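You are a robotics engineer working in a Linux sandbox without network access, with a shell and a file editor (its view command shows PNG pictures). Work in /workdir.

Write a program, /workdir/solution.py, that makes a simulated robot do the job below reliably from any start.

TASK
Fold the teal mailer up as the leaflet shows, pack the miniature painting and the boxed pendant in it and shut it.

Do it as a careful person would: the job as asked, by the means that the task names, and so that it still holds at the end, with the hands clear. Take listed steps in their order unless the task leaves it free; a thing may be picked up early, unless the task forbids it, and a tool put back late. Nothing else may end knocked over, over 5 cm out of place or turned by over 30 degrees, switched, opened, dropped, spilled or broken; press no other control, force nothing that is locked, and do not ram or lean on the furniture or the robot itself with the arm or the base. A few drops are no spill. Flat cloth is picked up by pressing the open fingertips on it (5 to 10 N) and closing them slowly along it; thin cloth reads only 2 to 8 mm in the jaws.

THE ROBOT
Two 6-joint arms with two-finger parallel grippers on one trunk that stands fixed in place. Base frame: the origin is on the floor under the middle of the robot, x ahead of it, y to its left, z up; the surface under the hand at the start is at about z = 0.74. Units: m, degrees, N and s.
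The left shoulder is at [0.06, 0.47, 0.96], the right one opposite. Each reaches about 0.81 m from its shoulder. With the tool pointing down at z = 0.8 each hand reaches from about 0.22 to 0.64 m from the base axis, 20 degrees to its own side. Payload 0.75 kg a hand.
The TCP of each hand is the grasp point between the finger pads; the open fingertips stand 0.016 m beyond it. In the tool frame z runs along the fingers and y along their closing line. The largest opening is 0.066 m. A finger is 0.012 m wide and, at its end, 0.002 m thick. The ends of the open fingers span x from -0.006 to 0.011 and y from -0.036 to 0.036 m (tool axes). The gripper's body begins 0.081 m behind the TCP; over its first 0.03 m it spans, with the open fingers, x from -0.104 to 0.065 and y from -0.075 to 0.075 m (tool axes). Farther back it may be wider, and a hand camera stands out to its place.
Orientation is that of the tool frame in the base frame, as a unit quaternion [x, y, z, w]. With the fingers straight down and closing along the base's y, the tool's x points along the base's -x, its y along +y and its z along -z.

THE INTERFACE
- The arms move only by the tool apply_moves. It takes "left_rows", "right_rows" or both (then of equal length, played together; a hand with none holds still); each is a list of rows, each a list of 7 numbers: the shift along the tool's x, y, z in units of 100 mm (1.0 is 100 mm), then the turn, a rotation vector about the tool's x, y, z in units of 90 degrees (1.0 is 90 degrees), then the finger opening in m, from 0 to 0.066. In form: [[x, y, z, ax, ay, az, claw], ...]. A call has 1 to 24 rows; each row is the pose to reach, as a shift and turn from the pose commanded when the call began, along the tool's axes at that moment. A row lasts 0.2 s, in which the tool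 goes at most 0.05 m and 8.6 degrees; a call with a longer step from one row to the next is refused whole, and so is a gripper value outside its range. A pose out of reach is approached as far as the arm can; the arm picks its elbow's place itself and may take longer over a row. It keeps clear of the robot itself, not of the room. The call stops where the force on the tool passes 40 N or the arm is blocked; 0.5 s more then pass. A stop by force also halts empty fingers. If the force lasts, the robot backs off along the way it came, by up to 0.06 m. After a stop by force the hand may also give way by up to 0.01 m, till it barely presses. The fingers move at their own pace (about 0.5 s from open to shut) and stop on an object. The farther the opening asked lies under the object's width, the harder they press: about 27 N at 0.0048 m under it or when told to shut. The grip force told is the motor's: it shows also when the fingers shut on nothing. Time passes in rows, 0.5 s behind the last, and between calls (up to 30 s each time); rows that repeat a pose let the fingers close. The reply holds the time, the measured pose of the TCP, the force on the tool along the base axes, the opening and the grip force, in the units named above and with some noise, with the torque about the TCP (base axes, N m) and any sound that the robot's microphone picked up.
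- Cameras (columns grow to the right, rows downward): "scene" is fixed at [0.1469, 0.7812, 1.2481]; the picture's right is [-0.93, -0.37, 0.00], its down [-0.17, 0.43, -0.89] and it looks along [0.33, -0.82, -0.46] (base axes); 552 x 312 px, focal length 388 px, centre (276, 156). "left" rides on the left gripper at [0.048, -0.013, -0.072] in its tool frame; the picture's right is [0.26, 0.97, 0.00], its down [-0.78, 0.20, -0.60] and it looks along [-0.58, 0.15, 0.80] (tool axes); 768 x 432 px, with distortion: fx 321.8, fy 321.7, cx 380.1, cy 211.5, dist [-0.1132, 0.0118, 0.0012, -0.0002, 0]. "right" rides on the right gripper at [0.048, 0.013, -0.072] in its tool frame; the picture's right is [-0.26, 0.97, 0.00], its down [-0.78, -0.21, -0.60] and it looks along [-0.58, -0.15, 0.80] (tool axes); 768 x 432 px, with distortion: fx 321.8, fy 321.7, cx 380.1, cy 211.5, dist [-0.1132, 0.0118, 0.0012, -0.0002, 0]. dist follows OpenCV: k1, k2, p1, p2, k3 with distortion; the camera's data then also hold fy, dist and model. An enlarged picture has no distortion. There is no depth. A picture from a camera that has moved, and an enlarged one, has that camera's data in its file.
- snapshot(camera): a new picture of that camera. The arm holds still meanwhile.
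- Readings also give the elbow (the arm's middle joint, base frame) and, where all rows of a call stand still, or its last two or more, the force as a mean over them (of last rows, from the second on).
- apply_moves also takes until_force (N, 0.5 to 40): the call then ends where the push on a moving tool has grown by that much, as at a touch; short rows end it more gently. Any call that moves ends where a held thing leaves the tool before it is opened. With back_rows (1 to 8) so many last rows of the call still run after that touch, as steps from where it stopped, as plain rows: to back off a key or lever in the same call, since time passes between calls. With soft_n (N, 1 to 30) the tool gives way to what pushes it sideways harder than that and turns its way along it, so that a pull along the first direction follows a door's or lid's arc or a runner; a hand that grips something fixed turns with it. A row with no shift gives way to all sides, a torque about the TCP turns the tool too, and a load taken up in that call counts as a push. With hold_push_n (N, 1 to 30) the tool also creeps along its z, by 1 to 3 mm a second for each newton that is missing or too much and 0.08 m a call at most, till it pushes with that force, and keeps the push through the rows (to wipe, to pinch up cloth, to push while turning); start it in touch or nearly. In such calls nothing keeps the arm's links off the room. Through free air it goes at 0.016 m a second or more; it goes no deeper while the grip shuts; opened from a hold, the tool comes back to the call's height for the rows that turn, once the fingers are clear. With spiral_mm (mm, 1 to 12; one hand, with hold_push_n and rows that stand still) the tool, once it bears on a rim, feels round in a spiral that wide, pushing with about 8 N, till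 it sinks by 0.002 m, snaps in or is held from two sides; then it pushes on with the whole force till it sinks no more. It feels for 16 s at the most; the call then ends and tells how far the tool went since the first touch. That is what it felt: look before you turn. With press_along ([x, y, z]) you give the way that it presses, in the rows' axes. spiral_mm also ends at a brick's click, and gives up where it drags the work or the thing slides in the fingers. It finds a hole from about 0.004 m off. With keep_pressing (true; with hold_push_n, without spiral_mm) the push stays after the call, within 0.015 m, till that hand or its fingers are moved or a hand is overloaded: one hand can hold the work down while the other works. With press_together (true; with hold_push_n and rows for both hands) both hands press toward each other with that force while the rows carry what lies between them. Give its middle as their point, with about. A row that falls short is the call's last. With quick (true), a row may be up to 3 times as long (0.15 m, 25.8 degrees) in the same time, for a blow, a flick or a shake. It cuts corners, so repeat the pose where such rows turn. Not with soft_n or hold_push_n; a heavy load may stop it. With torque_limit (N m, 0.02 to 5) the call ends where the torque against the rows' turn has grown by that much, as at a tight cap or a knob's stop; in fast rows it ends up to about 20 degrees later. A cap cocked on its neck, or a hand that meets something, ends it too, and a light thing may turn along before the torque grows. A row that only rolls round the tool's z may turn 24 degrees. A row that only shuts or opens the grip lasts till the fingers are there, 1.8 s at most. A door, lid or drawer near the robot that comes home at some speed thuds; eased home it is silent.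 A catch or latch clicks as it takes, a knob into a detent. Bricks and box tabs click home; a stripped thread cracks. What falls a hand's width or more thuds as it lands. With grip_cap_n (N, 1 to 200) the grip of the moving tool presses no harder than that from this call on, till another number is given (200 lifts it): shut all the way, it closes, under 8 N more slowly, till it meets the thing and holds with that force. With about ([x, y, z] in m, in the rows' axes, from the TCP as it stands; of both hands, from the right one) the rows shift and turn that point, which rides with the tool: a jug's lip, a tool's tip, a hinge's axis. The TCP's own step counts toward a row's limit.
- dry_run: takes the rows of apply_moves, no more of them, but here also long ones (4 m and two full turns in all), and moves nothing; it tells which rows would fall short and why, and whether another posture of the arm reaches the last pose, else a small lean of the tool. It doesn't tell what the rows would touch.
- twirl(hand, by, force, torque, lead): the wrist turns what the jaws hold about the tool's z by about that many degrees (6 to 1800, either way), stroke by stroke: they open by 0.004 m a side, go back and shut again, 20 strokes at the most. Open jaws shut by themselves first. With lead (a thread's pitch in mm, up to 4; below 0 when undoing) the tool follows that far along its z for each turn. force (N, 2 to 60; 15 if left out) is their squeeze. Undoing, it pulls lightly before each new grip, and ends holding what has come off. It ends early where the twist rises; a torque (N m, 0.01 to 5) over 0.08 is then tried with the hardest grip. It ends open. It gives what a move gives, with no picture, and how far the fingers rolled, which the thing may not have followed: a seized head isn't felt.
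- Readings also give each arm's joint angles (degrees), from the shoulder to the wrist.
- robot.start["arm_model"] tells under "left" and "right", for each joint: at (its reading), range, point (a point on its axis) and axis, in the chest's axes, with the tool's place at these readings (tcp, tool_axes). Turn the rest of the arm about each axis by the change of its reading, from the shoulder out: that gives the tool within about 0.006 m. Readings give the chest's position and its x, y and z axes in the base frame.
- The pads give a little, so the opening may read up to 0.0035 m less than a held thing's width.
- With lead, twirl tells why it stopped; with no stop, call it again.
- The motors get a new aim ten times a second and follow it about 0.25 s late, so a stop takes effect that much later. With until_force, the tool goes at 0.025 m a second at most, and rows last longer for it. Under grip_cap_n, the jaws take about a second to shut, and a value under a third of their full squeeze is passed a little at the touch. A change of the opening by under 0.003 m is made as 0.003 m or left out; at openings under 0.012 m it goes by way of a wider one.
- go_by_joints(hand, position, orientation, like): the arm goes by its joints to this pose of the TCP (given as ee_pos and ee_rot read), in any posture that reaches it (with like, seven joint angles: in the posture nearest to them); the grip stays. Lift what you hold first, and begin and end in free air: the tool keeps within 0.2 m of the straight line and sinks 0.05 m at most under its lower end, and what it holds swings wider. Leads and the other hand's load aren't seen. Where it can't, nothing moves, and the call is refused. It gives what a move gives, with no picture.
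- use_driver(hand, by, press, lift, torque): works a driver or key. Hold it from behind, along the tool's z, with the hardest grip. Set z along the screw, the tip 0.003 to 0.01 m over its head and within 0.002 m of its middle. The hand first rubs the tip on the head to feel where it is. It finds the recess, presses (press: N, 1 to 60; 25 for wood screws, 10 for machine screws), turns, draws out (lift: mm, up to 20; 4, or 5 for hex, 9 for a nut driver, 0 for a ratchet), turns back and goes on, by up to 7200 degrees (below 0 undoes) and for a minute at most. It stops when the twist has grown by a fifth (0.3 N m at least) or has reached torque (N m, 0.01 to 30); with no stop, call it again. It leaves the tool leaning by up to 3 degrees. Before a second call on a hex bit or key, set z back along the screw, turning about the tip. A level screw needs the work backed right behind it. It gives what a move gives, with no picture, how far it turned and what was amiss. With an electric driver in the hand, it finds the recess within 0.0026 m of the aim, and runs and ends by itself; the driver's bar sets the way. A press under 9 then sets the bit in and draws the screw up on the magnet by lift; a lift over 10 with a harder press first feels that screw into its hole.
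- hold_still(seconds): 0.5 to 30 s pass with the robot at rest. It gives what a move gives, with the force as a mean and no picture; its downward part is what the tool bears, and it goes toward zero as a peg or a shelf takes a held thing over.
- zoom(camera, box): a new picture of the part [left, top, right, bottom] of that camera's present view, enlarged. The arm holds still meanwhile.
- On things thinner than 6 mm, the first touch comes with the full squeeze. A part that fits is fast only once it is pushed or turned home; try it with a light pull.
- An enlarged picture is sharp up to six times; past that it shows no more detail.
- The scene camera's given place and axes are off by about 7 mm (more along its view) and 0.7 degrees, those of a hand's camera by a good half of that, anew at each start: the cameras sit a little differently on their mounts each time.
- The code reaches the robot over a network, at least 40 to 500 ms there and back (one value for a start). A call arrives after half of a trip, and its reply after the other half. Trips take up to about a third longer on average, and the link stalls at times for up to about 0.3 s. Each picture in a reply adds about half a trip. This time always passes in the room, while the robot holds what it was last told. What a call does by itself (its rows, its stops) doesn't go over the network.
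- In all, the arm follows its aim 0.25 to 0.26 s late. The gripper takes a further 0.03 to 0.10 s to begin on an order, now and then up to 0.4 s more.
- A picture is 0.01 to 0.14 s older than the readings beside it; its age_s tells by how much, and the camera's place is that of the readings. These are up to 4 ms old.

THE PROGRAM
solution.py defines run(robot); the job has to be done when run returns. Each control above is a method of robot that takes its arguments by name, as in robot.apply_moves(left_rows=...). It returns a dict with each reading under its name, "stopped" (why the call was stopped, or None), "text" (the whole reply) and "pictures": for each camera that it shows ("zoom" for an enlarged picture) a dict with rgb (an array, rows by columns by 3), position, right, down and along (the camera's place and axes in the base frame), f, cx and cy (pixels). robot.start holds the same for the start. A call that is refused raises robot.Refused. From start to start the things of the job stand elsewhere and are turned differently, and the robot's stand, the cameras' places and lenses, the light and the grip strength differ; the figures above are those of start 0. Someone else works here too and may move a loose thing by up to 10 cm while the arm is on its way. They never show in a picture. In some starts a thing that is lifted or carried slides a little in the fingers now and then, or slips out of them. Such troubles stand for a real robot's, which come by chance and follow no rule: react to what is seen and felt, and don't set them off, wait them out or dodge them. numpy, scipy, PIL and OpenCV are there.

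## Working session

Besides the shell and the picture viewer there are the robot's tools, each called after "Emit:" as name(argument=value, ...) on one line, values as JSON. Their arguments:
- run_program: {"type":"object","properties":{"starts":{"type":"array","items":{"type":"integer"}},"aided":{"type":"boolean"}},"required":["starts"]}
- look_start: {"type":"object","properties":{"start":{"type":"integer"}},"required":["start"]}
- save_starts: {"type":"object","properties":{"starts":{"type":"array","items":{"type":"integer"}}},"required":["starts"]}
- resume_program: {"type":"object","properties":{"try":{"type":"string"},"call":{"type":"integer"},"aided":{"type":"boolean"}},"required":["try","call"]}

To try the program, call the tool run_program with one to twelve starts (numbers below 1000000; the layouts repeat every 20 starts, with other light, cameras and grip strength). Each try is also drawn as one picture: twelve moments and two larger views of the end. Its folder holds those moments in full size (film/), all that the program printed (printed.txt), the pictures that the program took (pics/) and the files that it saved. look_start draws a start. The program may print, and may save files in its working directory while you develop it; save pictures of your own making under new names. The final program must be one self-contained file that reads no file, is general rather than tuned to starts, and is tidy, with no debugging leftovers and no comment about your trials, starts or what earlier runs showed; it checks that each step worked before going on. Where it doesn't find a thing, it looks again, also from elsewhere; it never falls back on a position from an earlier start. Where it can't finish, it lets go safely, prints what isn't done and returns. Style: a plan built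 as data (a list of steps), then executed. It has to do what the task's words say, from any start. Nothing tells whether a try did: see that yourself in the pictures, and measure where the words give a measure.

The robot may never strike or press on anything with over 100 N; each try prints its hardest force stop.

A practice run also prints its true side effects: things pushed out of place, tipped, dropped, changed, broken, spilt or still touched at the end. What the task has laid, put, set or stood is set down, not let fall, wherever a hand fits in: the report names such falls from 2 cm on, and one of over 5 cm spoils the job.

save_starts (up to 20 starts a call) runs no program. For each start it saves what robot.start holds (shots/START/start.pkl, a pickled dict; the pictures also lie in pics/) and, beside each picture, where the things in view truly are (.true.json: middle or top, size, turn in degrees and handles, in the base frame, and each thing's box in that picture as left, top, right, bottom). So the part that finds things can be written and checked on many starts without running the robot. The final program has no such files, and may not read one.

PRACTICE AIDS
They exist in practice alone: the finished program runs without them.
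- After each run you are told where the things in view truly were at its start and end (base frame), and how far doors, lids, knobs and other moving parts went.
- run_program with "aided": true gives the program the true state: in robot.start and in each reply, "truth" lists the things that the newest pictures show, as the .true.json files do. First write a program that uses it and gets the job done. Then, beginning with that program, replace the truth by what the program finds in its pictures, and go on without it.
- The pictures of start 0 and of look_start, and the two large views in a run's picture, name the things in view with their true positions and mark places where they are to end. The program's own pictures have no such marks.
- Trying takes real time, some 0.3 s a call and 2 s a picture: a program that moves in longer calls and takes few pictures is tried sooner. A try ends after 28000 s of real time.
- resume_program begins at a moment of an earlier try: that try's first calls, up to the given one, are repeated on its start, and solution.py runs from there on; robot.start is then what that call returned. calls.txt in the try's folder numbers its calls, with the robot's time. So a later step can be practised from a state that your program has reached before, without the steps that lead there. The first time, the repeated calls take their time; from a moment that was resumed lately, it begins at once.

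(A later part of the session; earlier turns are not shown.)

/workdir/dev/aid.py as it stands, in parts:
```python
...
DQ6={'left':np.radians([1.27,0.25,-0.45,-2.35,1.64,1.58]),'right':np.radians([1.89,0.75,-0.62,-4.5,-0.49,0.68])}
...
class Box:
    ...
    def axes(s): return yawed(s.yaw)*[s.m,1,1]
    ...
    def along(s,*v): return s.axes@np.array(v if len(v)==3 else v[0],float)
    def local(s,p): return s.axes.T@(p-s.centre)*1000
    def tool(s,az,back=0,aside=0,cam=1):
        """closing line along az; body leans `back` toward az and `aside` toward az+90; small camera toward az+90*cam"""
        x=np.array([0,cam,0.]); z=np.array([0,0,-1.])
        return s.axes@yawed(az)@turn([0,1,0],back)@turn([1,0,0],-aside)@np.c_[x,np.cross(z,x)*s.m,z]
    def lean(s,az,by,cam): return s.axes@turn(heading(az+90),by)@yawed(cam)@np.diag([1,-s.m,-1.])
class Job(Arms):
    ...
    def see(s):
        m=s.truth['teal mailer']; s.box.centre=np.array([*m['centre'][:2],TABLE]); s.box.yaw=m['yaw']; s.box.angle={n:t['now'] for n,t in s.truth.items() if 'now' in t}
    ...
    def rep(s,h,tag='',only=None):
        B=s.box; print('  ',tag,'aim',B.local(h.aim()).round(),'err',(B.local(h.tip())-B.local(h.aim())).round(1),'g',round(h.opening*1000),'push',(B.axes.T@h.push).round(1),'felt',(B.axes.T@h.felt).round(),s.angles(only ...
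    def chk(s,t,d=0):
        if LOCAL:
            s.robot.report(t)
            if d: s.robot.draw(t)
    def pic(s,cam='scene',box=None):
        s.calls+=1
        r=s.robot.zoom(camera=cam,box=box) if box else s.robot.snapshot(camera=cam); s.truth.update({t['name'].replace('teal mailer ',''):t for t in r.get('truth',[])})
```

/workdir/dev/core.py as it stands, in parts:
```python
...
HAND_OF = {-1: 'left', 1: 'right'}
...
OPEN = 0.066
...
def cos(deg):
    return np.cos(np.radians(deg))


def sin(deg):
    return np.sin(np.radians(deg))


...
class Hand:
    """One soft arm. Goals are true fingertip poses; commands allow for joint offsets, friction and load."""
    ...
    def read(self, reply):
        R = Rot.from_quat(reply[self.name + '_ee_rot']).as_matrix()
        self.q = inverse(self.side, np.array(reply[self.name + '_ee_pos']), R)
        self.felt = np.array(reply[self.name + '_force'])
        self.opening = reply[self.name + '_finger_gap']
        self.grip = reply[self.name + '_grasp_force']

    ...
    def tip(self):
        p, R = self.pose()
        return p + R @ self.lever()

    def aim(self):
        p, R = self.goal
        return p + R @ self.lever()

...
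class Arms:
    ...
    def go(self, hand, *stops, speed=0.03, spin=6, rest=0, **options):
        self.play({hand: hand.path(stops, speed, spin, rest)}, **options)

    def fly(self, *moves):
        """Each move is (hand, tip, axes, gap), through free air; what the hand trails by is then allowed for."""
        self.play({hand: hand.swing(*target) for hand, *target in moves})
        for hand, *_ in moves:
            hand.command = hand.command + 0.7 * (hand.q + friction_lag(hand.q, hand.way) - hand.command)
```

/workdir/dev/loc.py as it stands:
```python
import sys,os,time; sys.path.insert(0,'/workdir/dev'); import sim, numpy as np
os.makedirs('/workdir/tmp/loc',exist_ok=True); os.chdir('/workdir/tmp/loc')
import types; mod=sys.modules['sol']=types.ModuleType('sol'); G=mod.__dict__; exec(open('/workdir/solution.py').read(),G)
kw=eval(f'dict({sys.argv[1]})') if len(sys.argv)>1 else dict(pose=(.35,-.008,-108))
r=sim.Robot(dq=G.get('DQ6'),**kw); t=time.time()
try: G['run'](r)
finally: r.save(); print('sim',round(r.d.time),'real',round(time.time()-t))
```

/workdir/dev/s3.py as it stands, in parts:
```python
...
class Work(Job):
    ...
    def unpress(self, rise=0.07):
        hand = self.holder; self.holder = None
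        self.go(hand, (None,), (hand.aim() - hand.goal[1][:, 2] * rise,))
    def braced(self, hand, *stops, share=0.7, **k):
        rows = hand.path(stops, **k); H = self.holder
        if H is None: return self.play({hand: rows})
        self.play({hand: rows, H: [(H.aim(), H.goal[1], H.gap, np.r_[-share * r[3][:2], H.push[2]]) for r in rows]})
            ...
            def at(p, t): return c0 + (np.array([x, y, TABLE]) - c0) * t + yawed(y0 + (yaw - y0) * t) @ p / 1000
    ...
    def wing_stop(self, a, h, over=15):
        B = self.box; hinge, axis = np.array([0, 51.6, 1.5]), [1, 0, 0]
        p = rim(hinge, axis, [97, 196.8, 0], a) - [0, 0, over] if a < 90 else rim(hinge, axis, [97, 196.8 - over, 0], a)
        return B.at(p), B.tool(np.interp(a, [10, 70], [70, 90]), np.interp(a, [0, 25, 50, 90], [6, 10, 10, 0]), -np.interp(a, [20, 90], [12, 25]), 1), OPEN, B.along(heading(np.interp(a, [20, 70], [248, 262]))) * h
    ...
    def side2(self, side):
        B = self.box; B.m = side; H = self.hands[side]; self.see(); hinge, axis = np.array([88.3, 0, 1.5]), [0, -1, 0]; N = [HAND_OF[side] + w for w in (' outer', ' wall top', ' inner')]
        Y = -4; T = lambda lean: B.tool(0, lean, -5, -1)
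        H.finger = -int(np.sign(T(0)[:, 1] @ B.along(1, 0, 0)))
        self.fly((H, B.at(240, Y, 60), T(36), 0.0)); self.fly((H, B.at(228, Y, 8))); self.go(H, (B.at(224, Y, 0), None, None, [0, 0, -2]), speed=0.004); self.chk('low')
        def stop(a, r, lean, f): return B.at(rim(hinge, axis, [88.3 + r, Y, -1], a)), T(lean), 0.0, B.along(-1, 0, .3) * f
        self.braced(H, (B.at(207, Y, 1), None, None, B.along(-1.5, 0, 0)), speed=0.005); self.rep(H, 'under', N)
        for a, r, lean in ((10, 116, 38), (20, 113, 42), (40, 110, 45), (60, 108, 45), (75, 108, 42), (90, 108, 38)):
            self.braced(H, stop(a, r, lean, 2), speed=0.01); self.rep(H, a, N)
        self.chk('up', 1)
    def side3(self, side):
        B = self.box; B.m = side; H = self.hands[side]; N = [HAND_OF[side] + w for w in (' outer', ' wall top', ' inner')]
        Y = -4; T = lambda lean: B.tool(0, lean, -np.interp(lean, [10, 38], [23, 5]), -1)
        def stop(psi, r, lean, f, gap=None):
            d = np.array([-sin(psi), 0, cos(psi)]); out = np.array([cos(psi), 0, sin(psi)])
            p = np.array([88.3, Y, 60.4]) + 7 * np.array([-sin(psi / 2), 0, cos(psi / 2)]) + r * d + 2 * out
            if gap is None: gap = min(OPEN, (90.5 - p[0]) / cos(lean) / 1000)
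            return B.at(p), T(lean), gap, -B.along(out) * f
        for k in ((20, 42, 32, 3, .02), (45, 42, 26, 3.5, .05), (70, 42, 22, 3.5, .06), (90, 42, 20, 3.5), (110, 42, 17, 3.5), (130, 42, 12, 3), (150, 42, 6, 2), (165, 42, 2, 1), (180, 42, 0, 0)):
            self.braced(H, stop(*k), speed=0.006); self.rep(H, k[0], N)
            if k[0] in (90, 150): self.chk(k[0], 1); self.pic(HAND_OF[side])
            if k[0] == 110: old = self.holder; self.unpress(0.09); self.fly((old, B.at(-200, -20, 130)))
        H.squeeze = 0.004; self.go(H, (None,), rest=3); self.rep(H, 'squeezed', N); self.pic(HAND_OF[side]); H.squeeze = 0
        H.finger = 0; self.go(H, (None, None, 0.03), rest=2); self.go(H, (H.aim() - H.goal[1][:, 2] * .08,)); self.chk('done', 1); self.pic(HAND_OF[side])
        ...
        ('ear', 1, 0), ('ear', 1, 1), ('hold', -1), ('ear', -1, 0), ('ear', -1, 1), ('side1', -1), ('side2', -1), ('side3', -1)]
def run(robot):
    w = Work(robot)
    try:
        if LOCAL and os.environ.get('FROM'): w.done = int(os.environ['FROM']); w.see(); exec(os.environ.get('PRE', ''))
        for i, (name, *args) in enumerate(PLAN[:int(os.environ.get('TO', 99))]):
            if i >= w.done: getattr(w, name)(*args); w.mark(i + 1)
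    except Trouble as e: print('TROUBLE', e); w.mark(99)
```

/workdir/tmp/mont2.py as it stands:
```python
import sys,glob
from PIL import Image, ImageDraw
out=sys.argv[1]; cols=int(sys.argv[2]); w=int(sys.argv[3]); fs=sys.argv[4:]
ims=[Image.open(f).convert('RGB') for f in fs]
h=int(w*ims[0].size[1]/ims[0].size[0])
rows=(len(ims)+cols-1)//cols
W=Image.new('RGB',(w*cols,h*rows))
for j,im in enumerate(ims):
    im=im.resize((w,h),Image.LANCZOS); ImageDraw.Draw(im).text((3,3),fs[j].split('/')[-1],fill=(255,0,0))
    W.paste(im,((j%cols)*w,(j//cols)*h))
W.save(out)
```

```bash
cd /workdir
python3 - <<'E'
s=open('dev/s3.py').read()
a=s.index("    def side3"); b=s.index("def run(")
s=s[:a]+'''    def straighten(self, side, front):
        B = self.box; B.m = side; H = self.hands[side]; H.finger = 0; self.see(); sg = -1 if front else 1
        R = B.lean(-20, 44, -79) if front else B.lean(30, 50, -25)
        self.fly((H, B.at(190, 30 * sg, 90), R, 0.0)); self.fly((H, B.at(135, 85 * sg, 50))); self.fly((H, B.at(76, 82 * sg, 28))); self.chk('at')
        self.go(H, (B.at(76, 57 * sg, 28), None, None, B.along(0, -2 * sg, 0)), speed=0.006, rest=1); self.rep(H, 'pushed', ['t wall', 'k wall']); self.chk('pushed', 1)
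        self.go(H, (B.at(76, 80 * sg, 28),), (B.at(150, 85 * sg, 60),), speed=0.015); self.chk('out')
    def side3(self, side):
        B = self.box; B.m = side; H = self.hands[side]; N = [HAND_OF[side] + w for w in (' outer', ' wall top', ' inner')] + ['t wall', 'k wall']
        Y = -4; T = lambda lean: B.tool(0, lean, -np.interp(lean, [10, 38], [23, 5]), -1)
        def stop(psi, r, lean, f, gap=None):
            d = np.array([-sin(psi), 0, cos(psi)]); out = np.array([cos(psi), 0, sin(psi)]); top = np.clip(psi - 30, psi / 3, 90)
            p = np.array([88.3, Y, 60.4]) + 7 * np.array([-sin(top), 0, cos(top)]) + r * d + 2.5 * out
            if gap is None: gap = min(OPEN, (90.5 - p[0]) / cos(lean) / 1000)
            return B.at(p), T(lean), gap, -B.along(out) * f
        for k in ((25, 26, 36, 3, .01), (45, 22, 32, 5, .03), (70, 22, 28, 5.5, .045), (90, 22, 26, 5.5), (110, 24, 22, 5), (130, 30, 14, 3.5), (150, 36, 7, 2), (165, 38, 2, 1), (180, 38, 0, 0)):
            self.braced(H, stop(*k), speed=0.006); self.rep(H, k[0], N)
            if k[0] in (90, 150): self.chk(k[0], 1); self.pic(HAND_OF[side])
            if k[0] == 110: old = self.holder; self.unpress(0.09); self.fly((old, B.at(-200, -20, 130)))
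        H.squeeze = 0.004; self.go(H, (None,), rest=3); self.rep(H, 'squeezed', N); self.pic(HAND_OF[side])
        self.go(H, (H.aim() - [0, 0, .005], None, None, [0, 0, -12]), speed=0.002, rest=2); self.rep(H, 'pressed', N); self.go(H, (None,)); H.squeeze = 0
        H.finger = 0; self.go(H, (None, None, 0.02), rest=2); self.rep(H, 'opened', N); self.pic(HAND_OF[-side])
PLAN = [('drag', 0.355, 0.0, -90), ('front1',), ('front2',), ('back1',), ('back2',), ('back3',),
        ('ear', 1, 0), ('ear', 1, 1), ('hold', -1), ('ear', -1, 0), ('ear', -1, 1), ('straighten', -1, 1), ('straighten', -1, 0), ('side1', -1), ('side2', -1), ('side3', -1)]
'''+s[b:]
s=s.replace("((10, 116, 38), (20, 113, 42), (40, 110, 45), (60, 108, 45), (75, 108, 42), (90, 108, 38))","((10, 116, 38), (20, 113, 42), (40, 110, 45), (60, 104, 45), (75, 100, 42), (90, 96, 38))")
open('dev/s3.py','w').write(s)
E
cat dev/core.py dev/aid.py dev/s3.py > solution.py; FROM=11 PRE="w.hold(-1)" python3 dev/loc.py "pose=(.36,0,-91),angles={'front wall':80,'back wall':78,'ear':91}" 2>&1 | grep -v -E "^   [0-9]0 aim .*g 6[67]" | cut -c1-200 | tail -52;  cp runs/034_start6/state11.pkl state.pkl
```

```text
   hold aim [-46. -10.   3.] err [-0.6  0.   0.4] g -1 push [  0.   0. -22.] felt [ 0.  0. 23.] [360.   0.] y-91 t0 bw=77 fw=80 lbe=91 lfe=91 rbe=91 rfe=91
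    hold touch ['r:base'] near [] 
    at touch ['r:base'] near [] 
   pushed aim [ 76. -57.  28.] err [ 0.9  0.4 -0.2] g -1 push [-0.  2.  0.] felt [ 1. -3.  1.] [361.   0.] y-91 t0 bw=77 fw=95
    pushed touch ['r:base', 'l:front wall', 'r:front wall'] near [] 
    out touch ['r:base', 'l:front wall'] near [] 
== step 12 done, call 12, t 23 [361.   0.] y-91 t0 bw=77 fw=80 lbe=91 lfe=91 rbe=91 rfe=91
    at touch ['r:base'] near ['left rail|left lid wing -0'] 
   pushed aim [76. 57. 28.] err [2.2 3.  5.5] g -1 push [ 0. -2.  0.] felt [4. 1. 3.] [361.   0.] y-91 t0 bw=86 fw=80
    pushed touch ['r:base', 'l:back wall'] near ['left rail|left lid wing -0', 'right cam|right lid wing 11', 'right cam|lid 11'] 
    out touch ['r:base'] near ['left rail|left lid wing -0', 'right cam|right lid wing 15', 'right cam|lid 15'] 
== step 13 done, call 17, t 32 [361.   0.] y-91 t0 bw=77 fw=80 lbe=91 lfe=91 rbe=91 rfe=91
   caught aim [211. -26.  -1.] err [-0.4  0.3  1.9] g 67 push [-9.  -0.3 -4. ] felt [11. -3. 14.] [361.   0.] y-91 t0 
    catch touch ['r:base', 'l:table', 'l:left inner wall'] near [] 
    lifted touch ['r:base', 'l:left inner wall'] near [] 
    pass 1 touch ['r:base', 'l:left inner wall'] near [] 
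== step 14 done, call 29, t 48 [361.   0.] y-92 t0 bw=77 fw=80 lbe=91 lfe=91 liw=11 rbe=91 rfe=91
    low touch ['r:base', 'l:table'] near ['left rail|miniature painting 17'] 
   under aim [207.  -4.   1.] err [-0.7 -0.5  0.4] g -1 push [-1.5 -0.   0. ] felt [ 3. -2.  6.] [361.   0.] y-92 t0 liw=12
   10 aim [203.  -4.  19.] err [-1.9 -0.6  0.6] g -1 push [-2.   0.   0.6] felt [ 1.  0. -0.] [361.   0.] y-92 t0 liw=16 low=6 lwt=5
   20 aim [195.  -4.  38.] err [-1.9 -1.3  0.1] g -1 push [-2.   0.   0.6] felt [ 1.  0. -1.] [361.   0.] y-92 t0 liw=20 low=12 lwt=8
   40 aim [174.  -4.  70.] err [-1.7 -1.6 -0.4] g -1 push [-2.   0.   0.6] felt [ 1.  0. -1.] [361.   0.] y-92 t0 liw=21 low=28 lwt=9
   60 aim [142.  -4.  90.] err [-0.5  0.1  0.7] g -1 push [-2.   0.   0.6] felt [ 2. -0.  1.] [361.   0.] y-92 t0 liw=23 low=47 lwt=10
   75 aim [117.  -4.  97.] err [-0.8  0.8  2. ] g -1 push [-2.   0.   0.6] felt [ 2. -0.  1.] [361.   0.] y-92 t0 liw=22 low=63 lwt=10
   90 aim [91. -4. 98.] err [-1.6  0.9  3.3] g -1 push [-2.   0.   0.6] felt [2. 0. 2.] [361.   0.] y-92 t0 liw=22 low=79 lwt=10
    up touch ['r:base', 'l:table', 'l:left inner wall'] near ['left rail|miniature painting 17'] 
== step 15 done, call 39, t 61 [361.   0.] y-92 t0 bw=77 fw=80 lbe=91 lfe=91 liw=22 low=79 lwt=10 rbe=91 rfe=91
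   25 aim [79. -4. 92.] err [-2.1 -0.6  1.9] g 10 push [-2.7 -0.  -1.3] felt [1. 0. 2.] [361.   0.] y-92 t0 bw=77 fw=80 liw=21 low=89 lwt=9
   45 aim [73. -4. 84.] err [-4.5 -1.1  3.5] g 30 push [-3.5 -0.  -3.5] felt [2. 0. 5.] [361.   0.] y-92 t0 bw=77 fw=80 liw=28 low=91 lwt=15
   70 aim [64. -4. 76.] err [-3.  -1.   2.1] g 45 push [-1.9  0.  -5.2] felt [0. 0. 6.] [361.   0.] y-92 t0 bw=77 fw=80 liw=30 low=91 lwt=37
   90 aim [60. -4. 66.] err [-1.1 -0.9  1.4] g 34 push [-0.   0.  -5.5] felt [ 1. -1.  8.] [361.   0.] y-92 t0 bw=77 fw=80 liw=30 low=91 lwt=56
    90 touch ['r:base', 'l:left inner wall', 'l:left outer wall'] near [] {'l -q4': -16.22}
   110 aim [58. -4. 56.] err [ 0.3 -0.5  0.1] g 35 push [ 1.7  0.  -4.7] felt [ 1. -2.  7.] [361.   0.] y-92 t0 bw=78 fw=80 liw=35 low=91 lwt=75
   130 aim [57. -4. 43.] err [1.2 2.1 1.1] g 35 push [ 2.2  0.  -2.7] felt [-1. -0.  5.] [362.   0.] y-92 t0 bw=78 fw=81 liw=51 low=88 lwt=79
   150 aim [61. -4. 30.] err [0.5 3.1 2.6] g 30 push [ 1.7  0.  -1. ] felt [-1. -0.  5.] [362.   0.] y-92 t0 bw=79 fw=81 liw=70 low=88 lwt=78
    150 touch ['r:base', 'l:left inner wall', 'l:left outer wall'] near [] {'l -q4': -15.92}
   165 aim [69. -4. 24.] err [-1.8  2.8  3.9] g 22 push [ 1.  -0.  -0.3] felt [-1.  0.  4.] [362.  -1.] y-92 t0 bw=79 fw=81 liw=84 low=88 lwt=77
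   180 aim [79. -4. 22.] err [-2.8  1.7  3.1] g 12 push [0. 0. 0.] felt [-1.  1.  3.] [361.  -2.] y-92 t0 bw=79 fw=81 liw=93 low=89 lwt=84
   squeezed aim [79. -4. 22.] err [-2.3  1.4  2.4] g 10 push [0. 0. 0.] felt [-1.  0.  2.] [360.  -3.] y-92 t0 bw=79 fw=81 liw=95 low=89 lwt=86
   pressed aim [79. -4. 17.] err [-1.   0.3 -2.3] g 10 push [  0.   0. -12.] felt [ 0.  1. 11.] [360.  -2.] y-92 t0 bw=80 fw=82 liw=94 low=89 lwt=87
   opened aim [85. -4. 17.] err [-1.7 -0.  -2.2] g 20 push [0. 0. 0.] felt [0. 0. 0.] [360.   3.] y-91 t0 bw=80 fw=82 liw=86 low=89 lwt=83
== step 16 done, call 58, t 77 [360.   3.] y-91 t0 bw=80 fw=82 lbe=89 lfe=89 liw=86 low=89 lwt=83 rbe=91 rfe=91
sim 77 real 8
```

```bash
cd /workdir && python3 - <<'E'
s=open('dev/s3.py').read()
a=s.index("        R = B.lean(-20, 44, -79) if front"); b=s.index("    def side3")
s=s[:a]+'''        if front:
            self.fly((H, B.at(190, -30, 90), B.lean(-20, 44, -79), 0.0)); self.fly((H, B.at(135, -85, 50))); self.fly((H, B.at(76, -82, 28))); self.chk('at')
            self.go(H, (B.at(76, -59, 28), None, None, B.along(0, 2, 0)), speed=0.006, rest=1); self.rep(H, 'pushed', ['t wall', 'k wall']); self.chk('pushed', 1)
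            self.go(H, (B.at(76, -80, 28),), (B.at(150, -85, 60),), speed=0.015); self.chk('out')
        else:
            p, R, *_ = self.wing_stop(62, 0); H.finger = int(np.sign(R[:, 1] @ B.along(0, 1, 0)))
            self.fly((H, B.at(200, 60, 130), R, OPEN)); self.fly((H, p + B.along(.05, 0, .02))); self.fly((H, p)); self.chk('at')
            self.go(H, self.wing_stop(78, .3), self.wing_stop(91, .5), speed=0.012, rest=1); self.rep(H, 'pushed', ['t wall', 'k wall']); self.chk('pushed', 1)
            self.go(H, self.wing_stop(75, 0), (self.wing_stop(75, 0)[0] + B.along(.06, 0, .03),), speed=0.02); self.chk('out')
'''+s[b:]
s=s.replace("(45, 22, 32, 5, .03), (70, 22, 28, 5.5, .045), (90, 22, 26, 5.5), (110, 24, 22, 5)","(45, 22, 32, 5, .03), (70, 22, 27, 5.5, .045), (90, 22, 23, 5.5), (110, 24, 19, 5)").replace("np.interp(lean, [10, 38], [23, 5])","np.interp(lean, [5, 30], [23, 3])")
open('dev/s3.py','w').write(s)
E
cat dev/core.py dev/aid.py dev/s3.py > solution.py; FROM=11 PRE="w.hold(-1)" python3 dev/loc.py "pose=(.36,0,-91),angles={'front wall':80,'back wall':78,'ear':91}" 2>&1 | grep -E "touch|pushed" | cut -c1-200 | tail -52
```

```text
    hold touch ['r:base'] near [] 
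    at touch ['r:base'] near [] 
   pushed aim [ 76. -59.  28.] err [1.3 2.  0.1] g -1 push [-0.  2.  0.] felt [ 1. -2.  1.] [361.   0.] y-91 t0 bw=77 fw=95
    pushed touch ['r:base', 'l:front wall'] near [] 
    out touch ['r:base', 'l:front wall'] near [] 
    at touch ['r:base'] near ['left cam|tuck flap 6'] 
   pushed aim [ 97.  51. 132.] err [0.4 0.6 2.2] g 66 push [-0.1 -0.5  0. ] felt [-0.  0. -0.] [361.   0.] y-91 t0 bw=90 fw=80
    pushed touch ['r:base', 'l:left lid wing'] near ['right cam|lid 6', 'right cam|right lid wing 6', 'left cam|tuck flap 9'] 
    out touch ['r:base', 'l:left lid wing'] near ['right cam|lid 10', 'right cam|right lid wing 10'] 
    catch touch ['r:base', 'l:table', 'l:left inner wall'] near [] 
    lifted touch ['r:base', 'l:left inner wall'] near [] 
    pass 1 touch ['r:base', 'l:left inner wall'] near [] 
    low touch ['r:base', 'l:table'] near ['left rail|miniature painting 17'] 
    up touch ['r:base', 'l:left inner wall', 'l:table'] near ['left rail|miniature painting 17'] 
    90 touch ['r:base', 'l:left inner wall', 'l:left outer wall'] near [] 
    150 touch ['r:base', 'l:left inner wall', 'l:left outer wall'] near ['left d405|tuck flap 18'] 
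```

Emit:
resume_program(try="034_start6", call=140, aided=true)

```text
start 6: the program ran to its end; ended at 341 s after 27 calls; force stops 1, the hardest at 40 N; side effects: mailer is still touched; picture: runs/035_start6/film.png
truly, at the start (base frame, m): teal mailer middle [0.35, -0.008, 0.741], turned -108.0 degrees; miniature painting middle [0.365, 0.304, 0.748], turned -84.0 degrees; teal mailer inside top [0.354, -0.009, 0.743], turned -108.0 degrees; boxed pendant middle [0.338, -0.267, 0.749], turned -91.0 degrees; teal mailer right wall top middle [0.303, -0.152, 0.741], turned to -0.0 degrees (shut 90.0, open 0.0); teal mailer right outer wall middle [0.314, -0.12, 0.741], turned to -0.0 degrees (shut 90.0, open 0.0); teal mailer right inner wall middle [0.293, -0.182, 0.741], turned to -0.0 degrees (shut 90.0, open 0.0); teal mailer right back ear middle [0.392, -0.135, 0.741], turned to 0.0 degrees (shut 90.0, open 0.0); teal mailer right front ear middle [0.241, -0.085, 0.741], turned to -0.0 degrees (shut 90.0, open 0.0); teal mailer right lid wing middle [0.472, -0.152, 0.741], turned to 0.0 degrees (shut 90.0, open 0.0); teal mailer back wall middle [0.428, -0.034, 0.741], turned to -0.0 degrees (shut 90.0, open 0.0); teal mailer left front ear middle [0.308, 0.119, 0.741], turned to -0.0 degrees (shut 90.0, open 0.0); teal mailer front wall middle [0.274, 0.017, 0.741], turned to 0.0 degrees (shut 90.0, open 0.0); teal mailer left wall top middle [0.398, 0.135, 0.741], turned to -0.0 degrees (shut 90.0, open 0.0); teal mailer left inner wall middle [0.408, 0.165, 0.741], turned to -0.0 degrees (shut 90.0, open 0.0); teal mailer left outer wall middle [0.387, 0.104, 0.741], turned to -0.0 degrees (shut 90.0, open 0.0)
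truly, at the end (base frame, m): teal mailer middle [0.36, 0.002, 0.741], turned -91.0 degrees; miniature painting middle [0.365, 0.304, 0.748], turned -84.0 degrees; teal mailer inside top [0.364, 0.002, 0.743], turned -91.0 degrees; teal mailer right front ear middle [0.327, -0.082, 0.772], turned to 92.5 degrees (shut 90.0, open 0.0); teal mailer left inner wall middle [0.362, 0.183, 0.75], turned to 15.7 degrees (shut 90.0, open 0.0); teal mailer right back ear middle [0.393, -0.083, 0.773], turned to 90.7 degrees (shut 90.0, open 0.0); teal mailer front wall middle [0.306, 0.003, 0.771], turned to 83.8 degrees (shut 90.0, open 0.0); teal mailer right outer wall middle [0.359, -0.116, 0.742], turned to 0.2 degrees (shut 90.0, open 0.0); teal mailer left wall top middle [0.362, 0.153, 0.742], turned to 1.0 degrees (shut 90.0, open 0.0); teal mailer back wall middle [0.416, 0.001, 0.771], turned to 81.5 degrees (shut 90.0, open 0.0); teal mailer right wall top middle [0.358, -0.149, 0.742], turned to 0.4 degrees (shut 90.0, open 0.0); teal mailer left outer wall middle [0.362, 0.12, 0.742], turned to 0.2 degrees (shut 90.0, open 0.0); teal mailer right lid wing middle [0.425, -0.097, 0.85], turned to 1.3 degrees (shut 90.0, open 0.0); teal mailer lid middle [0.427, 0.001, 0.849], turned to 0.8 degrees (shut 90.0, open 0.0); teal mailer right inner wall middle [0.358, -0.181, 0.742], turned to -0.0 degrees (shut 90.0, open 0.0); teal mailer left front ear middle [0.329, 0.086, 0.772], turned to 93.6 degrees (shut 90.0, open 0.0)
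truly, parts that move: teal mailer right wall top turns from 90 (shut) to 0 (open) degrees: -0 at the start, -0 to 0.5 on the way, 0.4 at the end; teal mailer right outer wall turns from 90 (shut) to 0 (open) degrees: -0 at the start, -0 to 0.2 on the way, 0.2 at the end; teal mailer right inner wall turns from 90 (shut) to 0 (open) degrees: -0 at the start, -0 to -0 on the way, -0 at the end; teal mailer right back ear turns from 90 (shut) to 0 (open) degrees: 0 at the start, -1.2 to 154.5 on the way, 90.7 at the end; teal mailer right front ear turns from 90 (shut) to 0 (open) degrees: -0 at the start, -1.4 to 157.1 on the way, 92.5 at the end; teal mailer right lid wing turns from 90 (shut) to 0 (open) degrees: 0 at the start, 0 to 1.5 on the way, 1.3 at the end; teal mailer back wall turns from 90 (shut) to 0 (open) degrees: -0 at the start, -0 to 90.4 on the way, 81.5 at the end; teal mailer left front ear turns from 90 (shut) to 0 (open) degrees: -0 at the start, -1.5 to 158.7 on the way, 93.6 at the end
NOTE ['taken']
NOTE ['taken']
   pushed aim [ 76. -59.  28.] err [ 2.6  2.1 -1. ] g 0 push [-0.  2.  0.] felt [ 5. -4.  4.] [360.   1.] y-91 t0 bw=69 fw=93
== step 12 done, call 145, t 298 [360.   1.] y-91 t0 bw=69 fw=84 lbe=91 lfe=94 rbe=91 rfe=93
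   pushed aim [ 97.  51. 132.] err [-0.1  0.4 -1. ] g 64 push [-0.1 -0.5  0. ] felt [-6.  8. -2.] [360.   1.] y-91 t0 bw=90 fw=84
== step 13 done, call 151, t 314 [360.   1.] y-91 t0 bw=82 fw=84 lbe=91 lfe=94 rbe=91 rfe=93
   caught aim [211. -26.  -1.] err [-0.4 -0.5  1.3] g 66 push [-9.  -0.3 -4. ] felt [17. -7. 13.] [360.   2.] y-91 t0 
   10 aim [210. -26.  10.] err [-0.1 -0.5 -1.5] g 66 push [-9.  -0.3  0. ] felt [10. -1. -7.] [360.   2.] y-91 t0 low=3 lwt=2
   20 aim [208. -26.  20.] err [-0.4 -0.5 -1.1] g 66 push [-9.  -0.3  0. ] felt [10. -1. -6.] [360.   2.] y-91 t0 liw=10 lwt=9
   30 aim [204. -26.  30.] err [ 0.1 -0.5 -1.2] g 65 push [-8.2 -0.3  0. ] felt [ 9.  0. -4.] [360.   2.] y-91 t0 liw=15 lwt=14
   40 aim [198. -26.  39.] err [-1.2 -0.5  0.6] g 65 push [-6.6 -0.2  0. ] felt [ 7. -0. -2.] [360.   2.] y-91 t0 liw=27 lwt=15
   50 aim [191. -26.  47.] err [-4.  -0.6  1.6] g 64 push [-5.  -0.2  0. ] felt [ 4. -1. -5.] [360.   2.] y-91 t0 liw=37 low=6 lwt=13
== step 14 done, call 163, t 333 [360.   2.] y-91 t0 bw=82 fw=84 lbe=91 lfe=94 liw=16 rbe=91 rfe=93
NOTE ['stopped in row 4 (left hand): the force on the tool passed its limit at 40 N (the readings are from after the stop); the commanded pose is now the measured one']
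TROUBLE stopped in row 4 (left hand): the force on the tool passed its limit at 40 N (the readings are from after the stop); the commanded pose is now the measured one
== step 99 done, call 167, t 341 [360.   2.] y-91 t0 bw=82 fw=84 lbe=91 lfe=94 liw=16 rbe=91 rfe=92
```

```bash
cd /workdir && cat > tmp/lg.py <<'E'
import sys,pickle; exec(open('dev/core.py').read()); exec(open('dev/aid.py').read())
run,side,n=sys.argv[1],int(sys.argv[2]),int(sys.argv[3]); import glob
L=pickle.load(open(glob.glob(f'runs/{run}*/log.pkl')[0],'rb')); B=Box(); B.centre=np.array([.36,.002,.74]); B.yaw=-91; B.m=side
h=Hand(side); h.offsets=DQ6[h.name]; h.finger=0
for r in L[-n:]:
    h.read(r); h.gap=h.opening; print(round(r['clock'],1),B.local(h.tip()).round(1),(B.axes.T@h.felt).round(),np.degrees(h.q).round(),round(h.opening*1000,1),r['stopped'] and 'STOP')
E
python3 tmp/lg.py 035 -1 7
```

```text
329.5 [163.2 -26.5  44.2] [ 7. -0. -2.] [-48.  22. 114.   1.  33. -47.] 65.1 None
330.8 [153.  -26.7  53.4] [ 4. -1. -5.] [-49.  22. 112.   1.  34. -48.] 64.4 None
333.3 [201.  -27.8  62.8] [-4.  3. -4.] [-44.  16. 120.  -0.  34. -42.] 64.0 None
336.9 [238.   -4.5  58.8] [-2.  6. -5.] [-21.  17. 131. -68.  33.  39.] 0.0 None
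338.1 [226.5  -3.9   9.9] [ 2. -5.  4.] [-23.  27. 130. -83.  30.  55.] 0.0 None
339.3 [225.2  -3.7   0.6] [ 7. -8. 14.] [-23.  29. 130. -85.  29.  57.] 0.0 None
340.7 [219.2   1.6   3.6] [-0.  1.  2.] [-24.  29. 129. -84.  29.  54.] 0.0 STOP
```

```bash
cd /workdir && python3 - <<'E'
s=open('dev/s3.py').read()
s=s.replace("self.fly((H, B.at(228, Y, 8))); self.go(H, (B.at(224, Y, 0), None, None, [0, 0, -2]), speed=0.004); self.chk('low')","self.fly((H, B.at(230, Y, 16))); self.fly((H, B.at(224, Y, 6))); self.chk('low')").replace("(B.at(207, Y, 1), None, None, B.along(-1.5, 0, 0))","(B.at(207, Y, 6), None, None, B.along(-1, 0, 0))")
open('dev/s3.py','w').write(s)
E
cat dev/core.py dev/aid.py dev/s3.py > solution.py; cp runs/035_start6/state14.pkl state.pkl
```

```text
(no output)
```

Emit:
resume_program(try="035_start6", call=163, aided=true)

```text
start 6: the program ran to its end; ended at 364 s after 22 calls; force stops 0; side effects: mailer left side is still touched; mailer left inner is still touched; picture: runs/036_start6/film.png
truly, at the start (base frame, m): teal mailer middle [0.35, -0.008, 0.741], turned -108.0 degrees; miniature painting middle [0.365, 0.304, 0.748], turned -84.0 degrees; teal mailer inside top [0.354, -0.009, 0.743], turned -108.0 degrees; boxed pendant middle [0.338, -0.267, 0.749], turned -91.0 degrees; teal mailer right wall top middle [0.303, -0.152, 0.741], turned to -0.0 degrees (shut 90.0, open 0.0); teal mailer right outer wall middle [0.314, -0.12, 0.741], turned to -0.0 degrees (shut 90.0, open 0.0); teal mailer right inner wall middle [0.293, -0.182, 0.741], turned to -0.0 degrees (shut 90.0, open 0.0); teal mailer right back ear middle [0.392, -0.135, 0.741], turned to 0.0 degrees (shut 90.0, open 0.0); teal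 mailer right front ear middle [0.241, -0.085, 0.741], turned to -0.0 degrees (shut 90.0, open 0.0); teal mailer right lid wing middle [0.472, -0.152, 0.741], turned to 0.0 degrees (shut 90.0, open 0.0); teal mailer back wall middle [0.428, -0.034, 0.741], turned to -0.0 degrees (shut 90.0, open 0.0); teal mailer left front ear middle [0.308, 0.119, 0.741], turned to -0.0 degrees (shut 90.0, open 0.0); teal mailer front wall middle [0.274, 0.017, 0.741], turned to 0.0 degrees (shut 90.0, open 0.0); teal mailer left wall top middle [0.398, 0.135, 0.741], turned to -0.0 degrees (shut 90.0, open 0.0); teal mailer left inner wall middle [0.408, 0.165, 0.741], turned to -0.0 degrees (shut 90.0, open 0.0); teal mailer left outer wall middle [0.387, 0.104, 0.741], turned to -0.0 degrees (shut 90.0, open 0.0)
truly, at the end (base frame, m): teal mailer middle [0.362, 0.007, 0.741], turned -91.0 degrees; miniature painting middle [0.365, 0.304, 0.748], turned -84.0 degrees; teal mailer inside top [0.366, 0.007, 0.743], turned -91.0 degrees; boxed pendant middle [0.338, -0.267, 0.749], turned -91.0 degrees; teal mailer left inner wall middle [0.363, 0.082, 0.779], turned to 128.0 degrees (shut 90.0, open 0.0); teal mailer left outer wall middle [0.364, 0.095, 0.771], turned to 90.4 degrees (shut 90.0, open 0.0); teal mailer left wall top middle [0.364, 0.092, 0.803], turned to 34.6 degrees (shut 90.0, open 0.0); teal mailer left front ear middle [0.331, 0.092, 0.772], turned to 90.0 degrees (shut 90.0, open 0.0); teal mailer left back ear middle [0.397, 0.091, 0.772], turned to 89.9 degrees (shut 90.0, open 0.0); teal mailer front wall middle [0.307, 0.008, 0.771], turned to 83.5 degrees (shut 90.0, open 0.0); teal mailer back wall middle [0.417, 0.005, 0.771], turned to 81.9 degrees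 (shut 90.0, open 0.0); teal mailer left lid wing middle [0.43, 0.103, 0.85], turned to 0.1 degrees (shut 90.0, open 0.0); teal mailer lid middle [0.428, 0.005, 0.849], turned to 0.7 degrees (shut 90.0, open 0.0); teal mailer right lid wing middle [0.425, -0.093, 0.85], turned to 1.2 degrees (shut 90.0, open 0.0); teal mailer right inner wall middle [0.357, -0.176, 0.742], turned to -0.0 degrees (shut 90.0, open 0.0); teal mailer right wall top middle [0.358, -0.144, 0.742], turned to 0.4 degrees (shut 90.0, open 0.0)
truly, parts that move: teal mailer right wall top turns from 90 (shut) to 0 (open) degrees: -0 at the start, -0 to 0.4 on the way, 0.4 at the end; teal mailer right outer wall turns from 90 (shut) to 0 (open) degrees: -0 at the start, -0 to 0.2 on the way, 0.2 at the end; teal mailer right inner wall turns from 90 (shut) to 0 (open) degrees: -0 at the start, -0 to -0 on the way, -0 at the end; teal mailer right back ear turns from 90 (shut) to 0 (open) degrees: 0 at the start, 0 to 90.8 on the way, 90.7 at the end; teal mailer right front ear turns from 90 (shut) to 0 (open) degrees: -0 at the start, -0 to 92.6 on the way, 89.8 at the end; teal mailer right lid wing turns from 90 (shut) to 0 (open) degrees: 0 at the start, 0 to 1.3 on the way, 1.2 at the end; teal mailer back wall turns from 90 (shut) to 0 (open) degrees: -0 at the start, -0 to 90.4 on the way, 81.9 at the end; teal mailer left front ear turns from 90 (shut) to 0 (open) degrees: -0 at the start, -0 to 96.4 on the way, 90 at the end
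NOTE ['taken']
NOTE ['taken']
   under aim [207.  -4.   6.] err [ 2.7  0.3 -2.6] g 0 push [-1.  0.  0.] felt [ 8. -6.  6.] [360.   2.] y-91 t0 liw=15
   10 aim [203.  -4.  19.] err [ 1.5  0.7 -2.5] g 0 push [-2.   0.   0.6] felt [-1.  6. -6.] [360.   2.] y-91 t0 liw=23 lwt=5
   20 aim [195.  -4.  38.] err [-0.8  0.8 -0.2] g 0 push [-2.   0.   0.6] felt [-1.  6. -5.] [360.   2.] y-91 t0 liw=28 low=7 lwt=8
   40 aim [174.  -4.  70.] err [-0.4  0.  -2.3] g 0 push [-2.   0.   0.6] felt [ 1.  0. -6.] [360.   2.] y-91 t0 liw=32 low=20 lwt=11
   60 aim [142.  -4.  90.] err [ 1.1  0.3 -0.9] g 0 push [-2.   0.   0.6] felt [ 3.  0. -5.] [360.   2.] y-91 t0 liw=39 low=35 lwt=14
   75 aim [117.  -4.  97.] err [-0.1 -1.3 -1.1] g 0 push [-2.   0.   0.6] felt [ 3. -2.  0.] [360.   2.] y-91 t0 liw=30 low=60 lwt=9
   90 aim [91. -4. 98.] err [-1.1 -2.2 -0.6] g 0 push [-2.   0.   0.6] felt [ 5. -5.  2.] [360.   2.] y-91 t0 liw=28 low=78 lwt=8
== step 15 done, call 173, t 348 [360.   2.] y-91 t0 bw=82 fw=84 lbe=91 lfe=94 liw=28 low=78 lwt=8 rbe=91 rfe=92
   25 aim [79. -4. 92.] err [-0.6 -3.4 -2. ] g 10 push [-2.7 -0.  -1.3] felt [ 6. -5.  3.] [360.   2.] y-91 t0 bw=82 fw=84 liw=26 low=88 lwt=6
   45 aim [73. -4. 84.] err [-1.9 -3.6 -1.6] g 30 push [-3.5  0.  -3.5] felt [ 5. -5.  5.] [360.   2.] y-91 t0 bw=82 fw=84 liw=34 low=91 lwt=12
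   70 aim [64. -4. 76.] err [-2.3 -3.4 -2.2] g 45 push [-1.9  0.  -5.2] felt [ 3. -3.  6.] [360.   2.] y-91 t0 bw=81 fw=84 liw=52 low=91 lwt=23
   90 aim [60. -4. 66.] err [ 2.3 -3.6 -6.4] g 33 push [-0.   0.  -5.5] felt [ 6. -5.  5.] [360.   2.] y-91 t0 bw=81 fw=84 liw=83 low=90 lwt=26
   110 aim [58. -4. 56.] err [ 4.7 -0.5 -7.4] g 33 push [ 1.7 -0.  -4.7] felt [ 6. -5.  5.] [360.   2.] y-91 t0 bw=81 fw=84 liw=108 low=85 lwt=24
   130 aim [57. -4. 43.] err [ 5.9  0.6 -4.6] g 33 push [ 2.2  0.  -2.7] felt [ 7. -5.  4.] [360.   2.] y-91 t0 bw=82 fw=84 liw=123 low=89 lwt=21
   150 aim [61. -4. 30.] err [ 6.   1.9 -3.7] g 29 push [ 1.7 -0.  -1. ] felt [ 7. -4.  4.] [361.   8.] y-91 t0 bw=82 fw=84 liw=131 low=90 lwt=20
NOTE ['stopped in row 2 (left hand): the held thing left the tool; the commanded pose is now the measured one']
TROUBLE stopped in row 2 (left hand): the held thing left the tool; the commanded pose is now the measured one
== step 99 done, call 185, t 364 [362.   7.] y-91 t0 bw=82 fw=84 lbe=90 lfe=90 liw=128 low=90 lwt=35 rbe=91 rfe=90
```

```bash
cd /workdir && python3 tmp/lg.py 035 1 4; python3 tmp/lg.py 036 -1 6; python3 - <<'E'
import pickle
L=pickle.load(open('/workdir/runs/036_start6/log.pkl','rb'))
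for r in L[-8:]: print(r['left_grasp_force'],r['left_finger_gap'])
print(L[-1]['text'][:600]); print([k for k in L[-1]])
E
python3 tmp/mont2.py tmp/a.png 2 600 runs/036_start6/pics/*left.png; ls runs/036_start6/pics/
```

```text
336.9 [ 48.8 -12.    2.4] [ 4. -2. 29.] [  54.   41.   89.    4.   41. -122.] 0.0 None
338.1 [ 48.7 -11.9   2.3] [ 3. -3. 28.] [  54.   41.   89.    4.   41. -123.] 0.0 None
339.3 [ 48.8 -11.8   2.2] [ 2. -1. 25.] [  54.   41.   89.    4.   41. -123.] 0.0 None
340.7 [ 48.6 -11.9   2.7] [-2.  1.  3.] [  54.   40.   89.    4.   41. -122.] 0.0 STOP
354.7 [79.  -4.6 43. ] [ 6. -5.  5.] [-53.  29. 106.  -4.  23. -49.] 33.3 None
357.1 [78.7 -4.4 42.7] [ 6. -3.  4.] [-53.  29. 106.  -3.  23. -50.] 33.3 None
358.7 [78.4 -4.4 43. ] [ 4. -3.  4.] [-53.  29. 105.  -3.  23. -50.] 33.3 None
359.9 [79.6 -3.6 34.5] [ 7. -5.  4.] [-56.  30. 104.  14.  25. -67.] 33.3 None
361.7 [81.9 -2.2 25.2] [ 7. -4.  4.] [-60.  33. 102.  31.  30. -84.] 28.7 None
363.5 [83.6 -1.8 24. ] [ 2. -1. -0.] [-61.  35. 100.  36.  35. -87.] 19.6 STOP
0.5 0.0451
0.8 0.0333
0.9 0.0333
0.2 0.0333
0.2 0.0333
1.1 0.0333
0.9 0.0287
4.8 0.0196
clock: 363.5
left_ee_pos: [0.3505, 0.0762, 0.782]
left_ee_rot: [0.018, 0.976, -0.028, 0.214]
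left_force: [-0.8, 1.9, -0.3]
left_torque: [-0.14, -0.08, -0.16]
left_finger_gap: 0.0196
left_grasp_force: 4.8
left_joint angles: [61.4, 34.6, 0.0, 99.7, -35.4, 35.3, 86.7]
left_elbow: [0.1649, 0.2769, 1.1732]
right_ee_pos: [0.3322, -0.2029, 0.8872]
right_ee_rot: [0.994, -0.053, 0.027, -0.093]
right_force: [1.9, 0.1, 0.8]
right_torque: [-0.03, 0.12, -0.01]
right_finger_gap: 0.0
right_grasp_force: 23.7
right_joint angles: [41.6, 7.4, 0.0, 116.4, 7.4, 46.7, -136.9]
right_elbow: [0.133, -0.405, 1.25]
left
['stopped', 'text', 'clock', 'left_ee_pos', 'left_ee_rot', 'left_force', 'left_torque', 'left_finger_gap', 'left_grasp_force', 'left_joint angles', 'left_elbow', 'right_ee_pos', 'right_ee_rot', 'right_force', 'right_torque', 'right_finger_gap', 'right_grasp_force', 'right_joint angles', 'right_elbow', "left joints allow a turn about the tool's z of", 'chest position', 'chest axes', 'stopped in row 2 (left hand)', 'truth']
205_scene.json
205_scene.png
221_left.json
221_left.png
227_left.json
227_left.png
```

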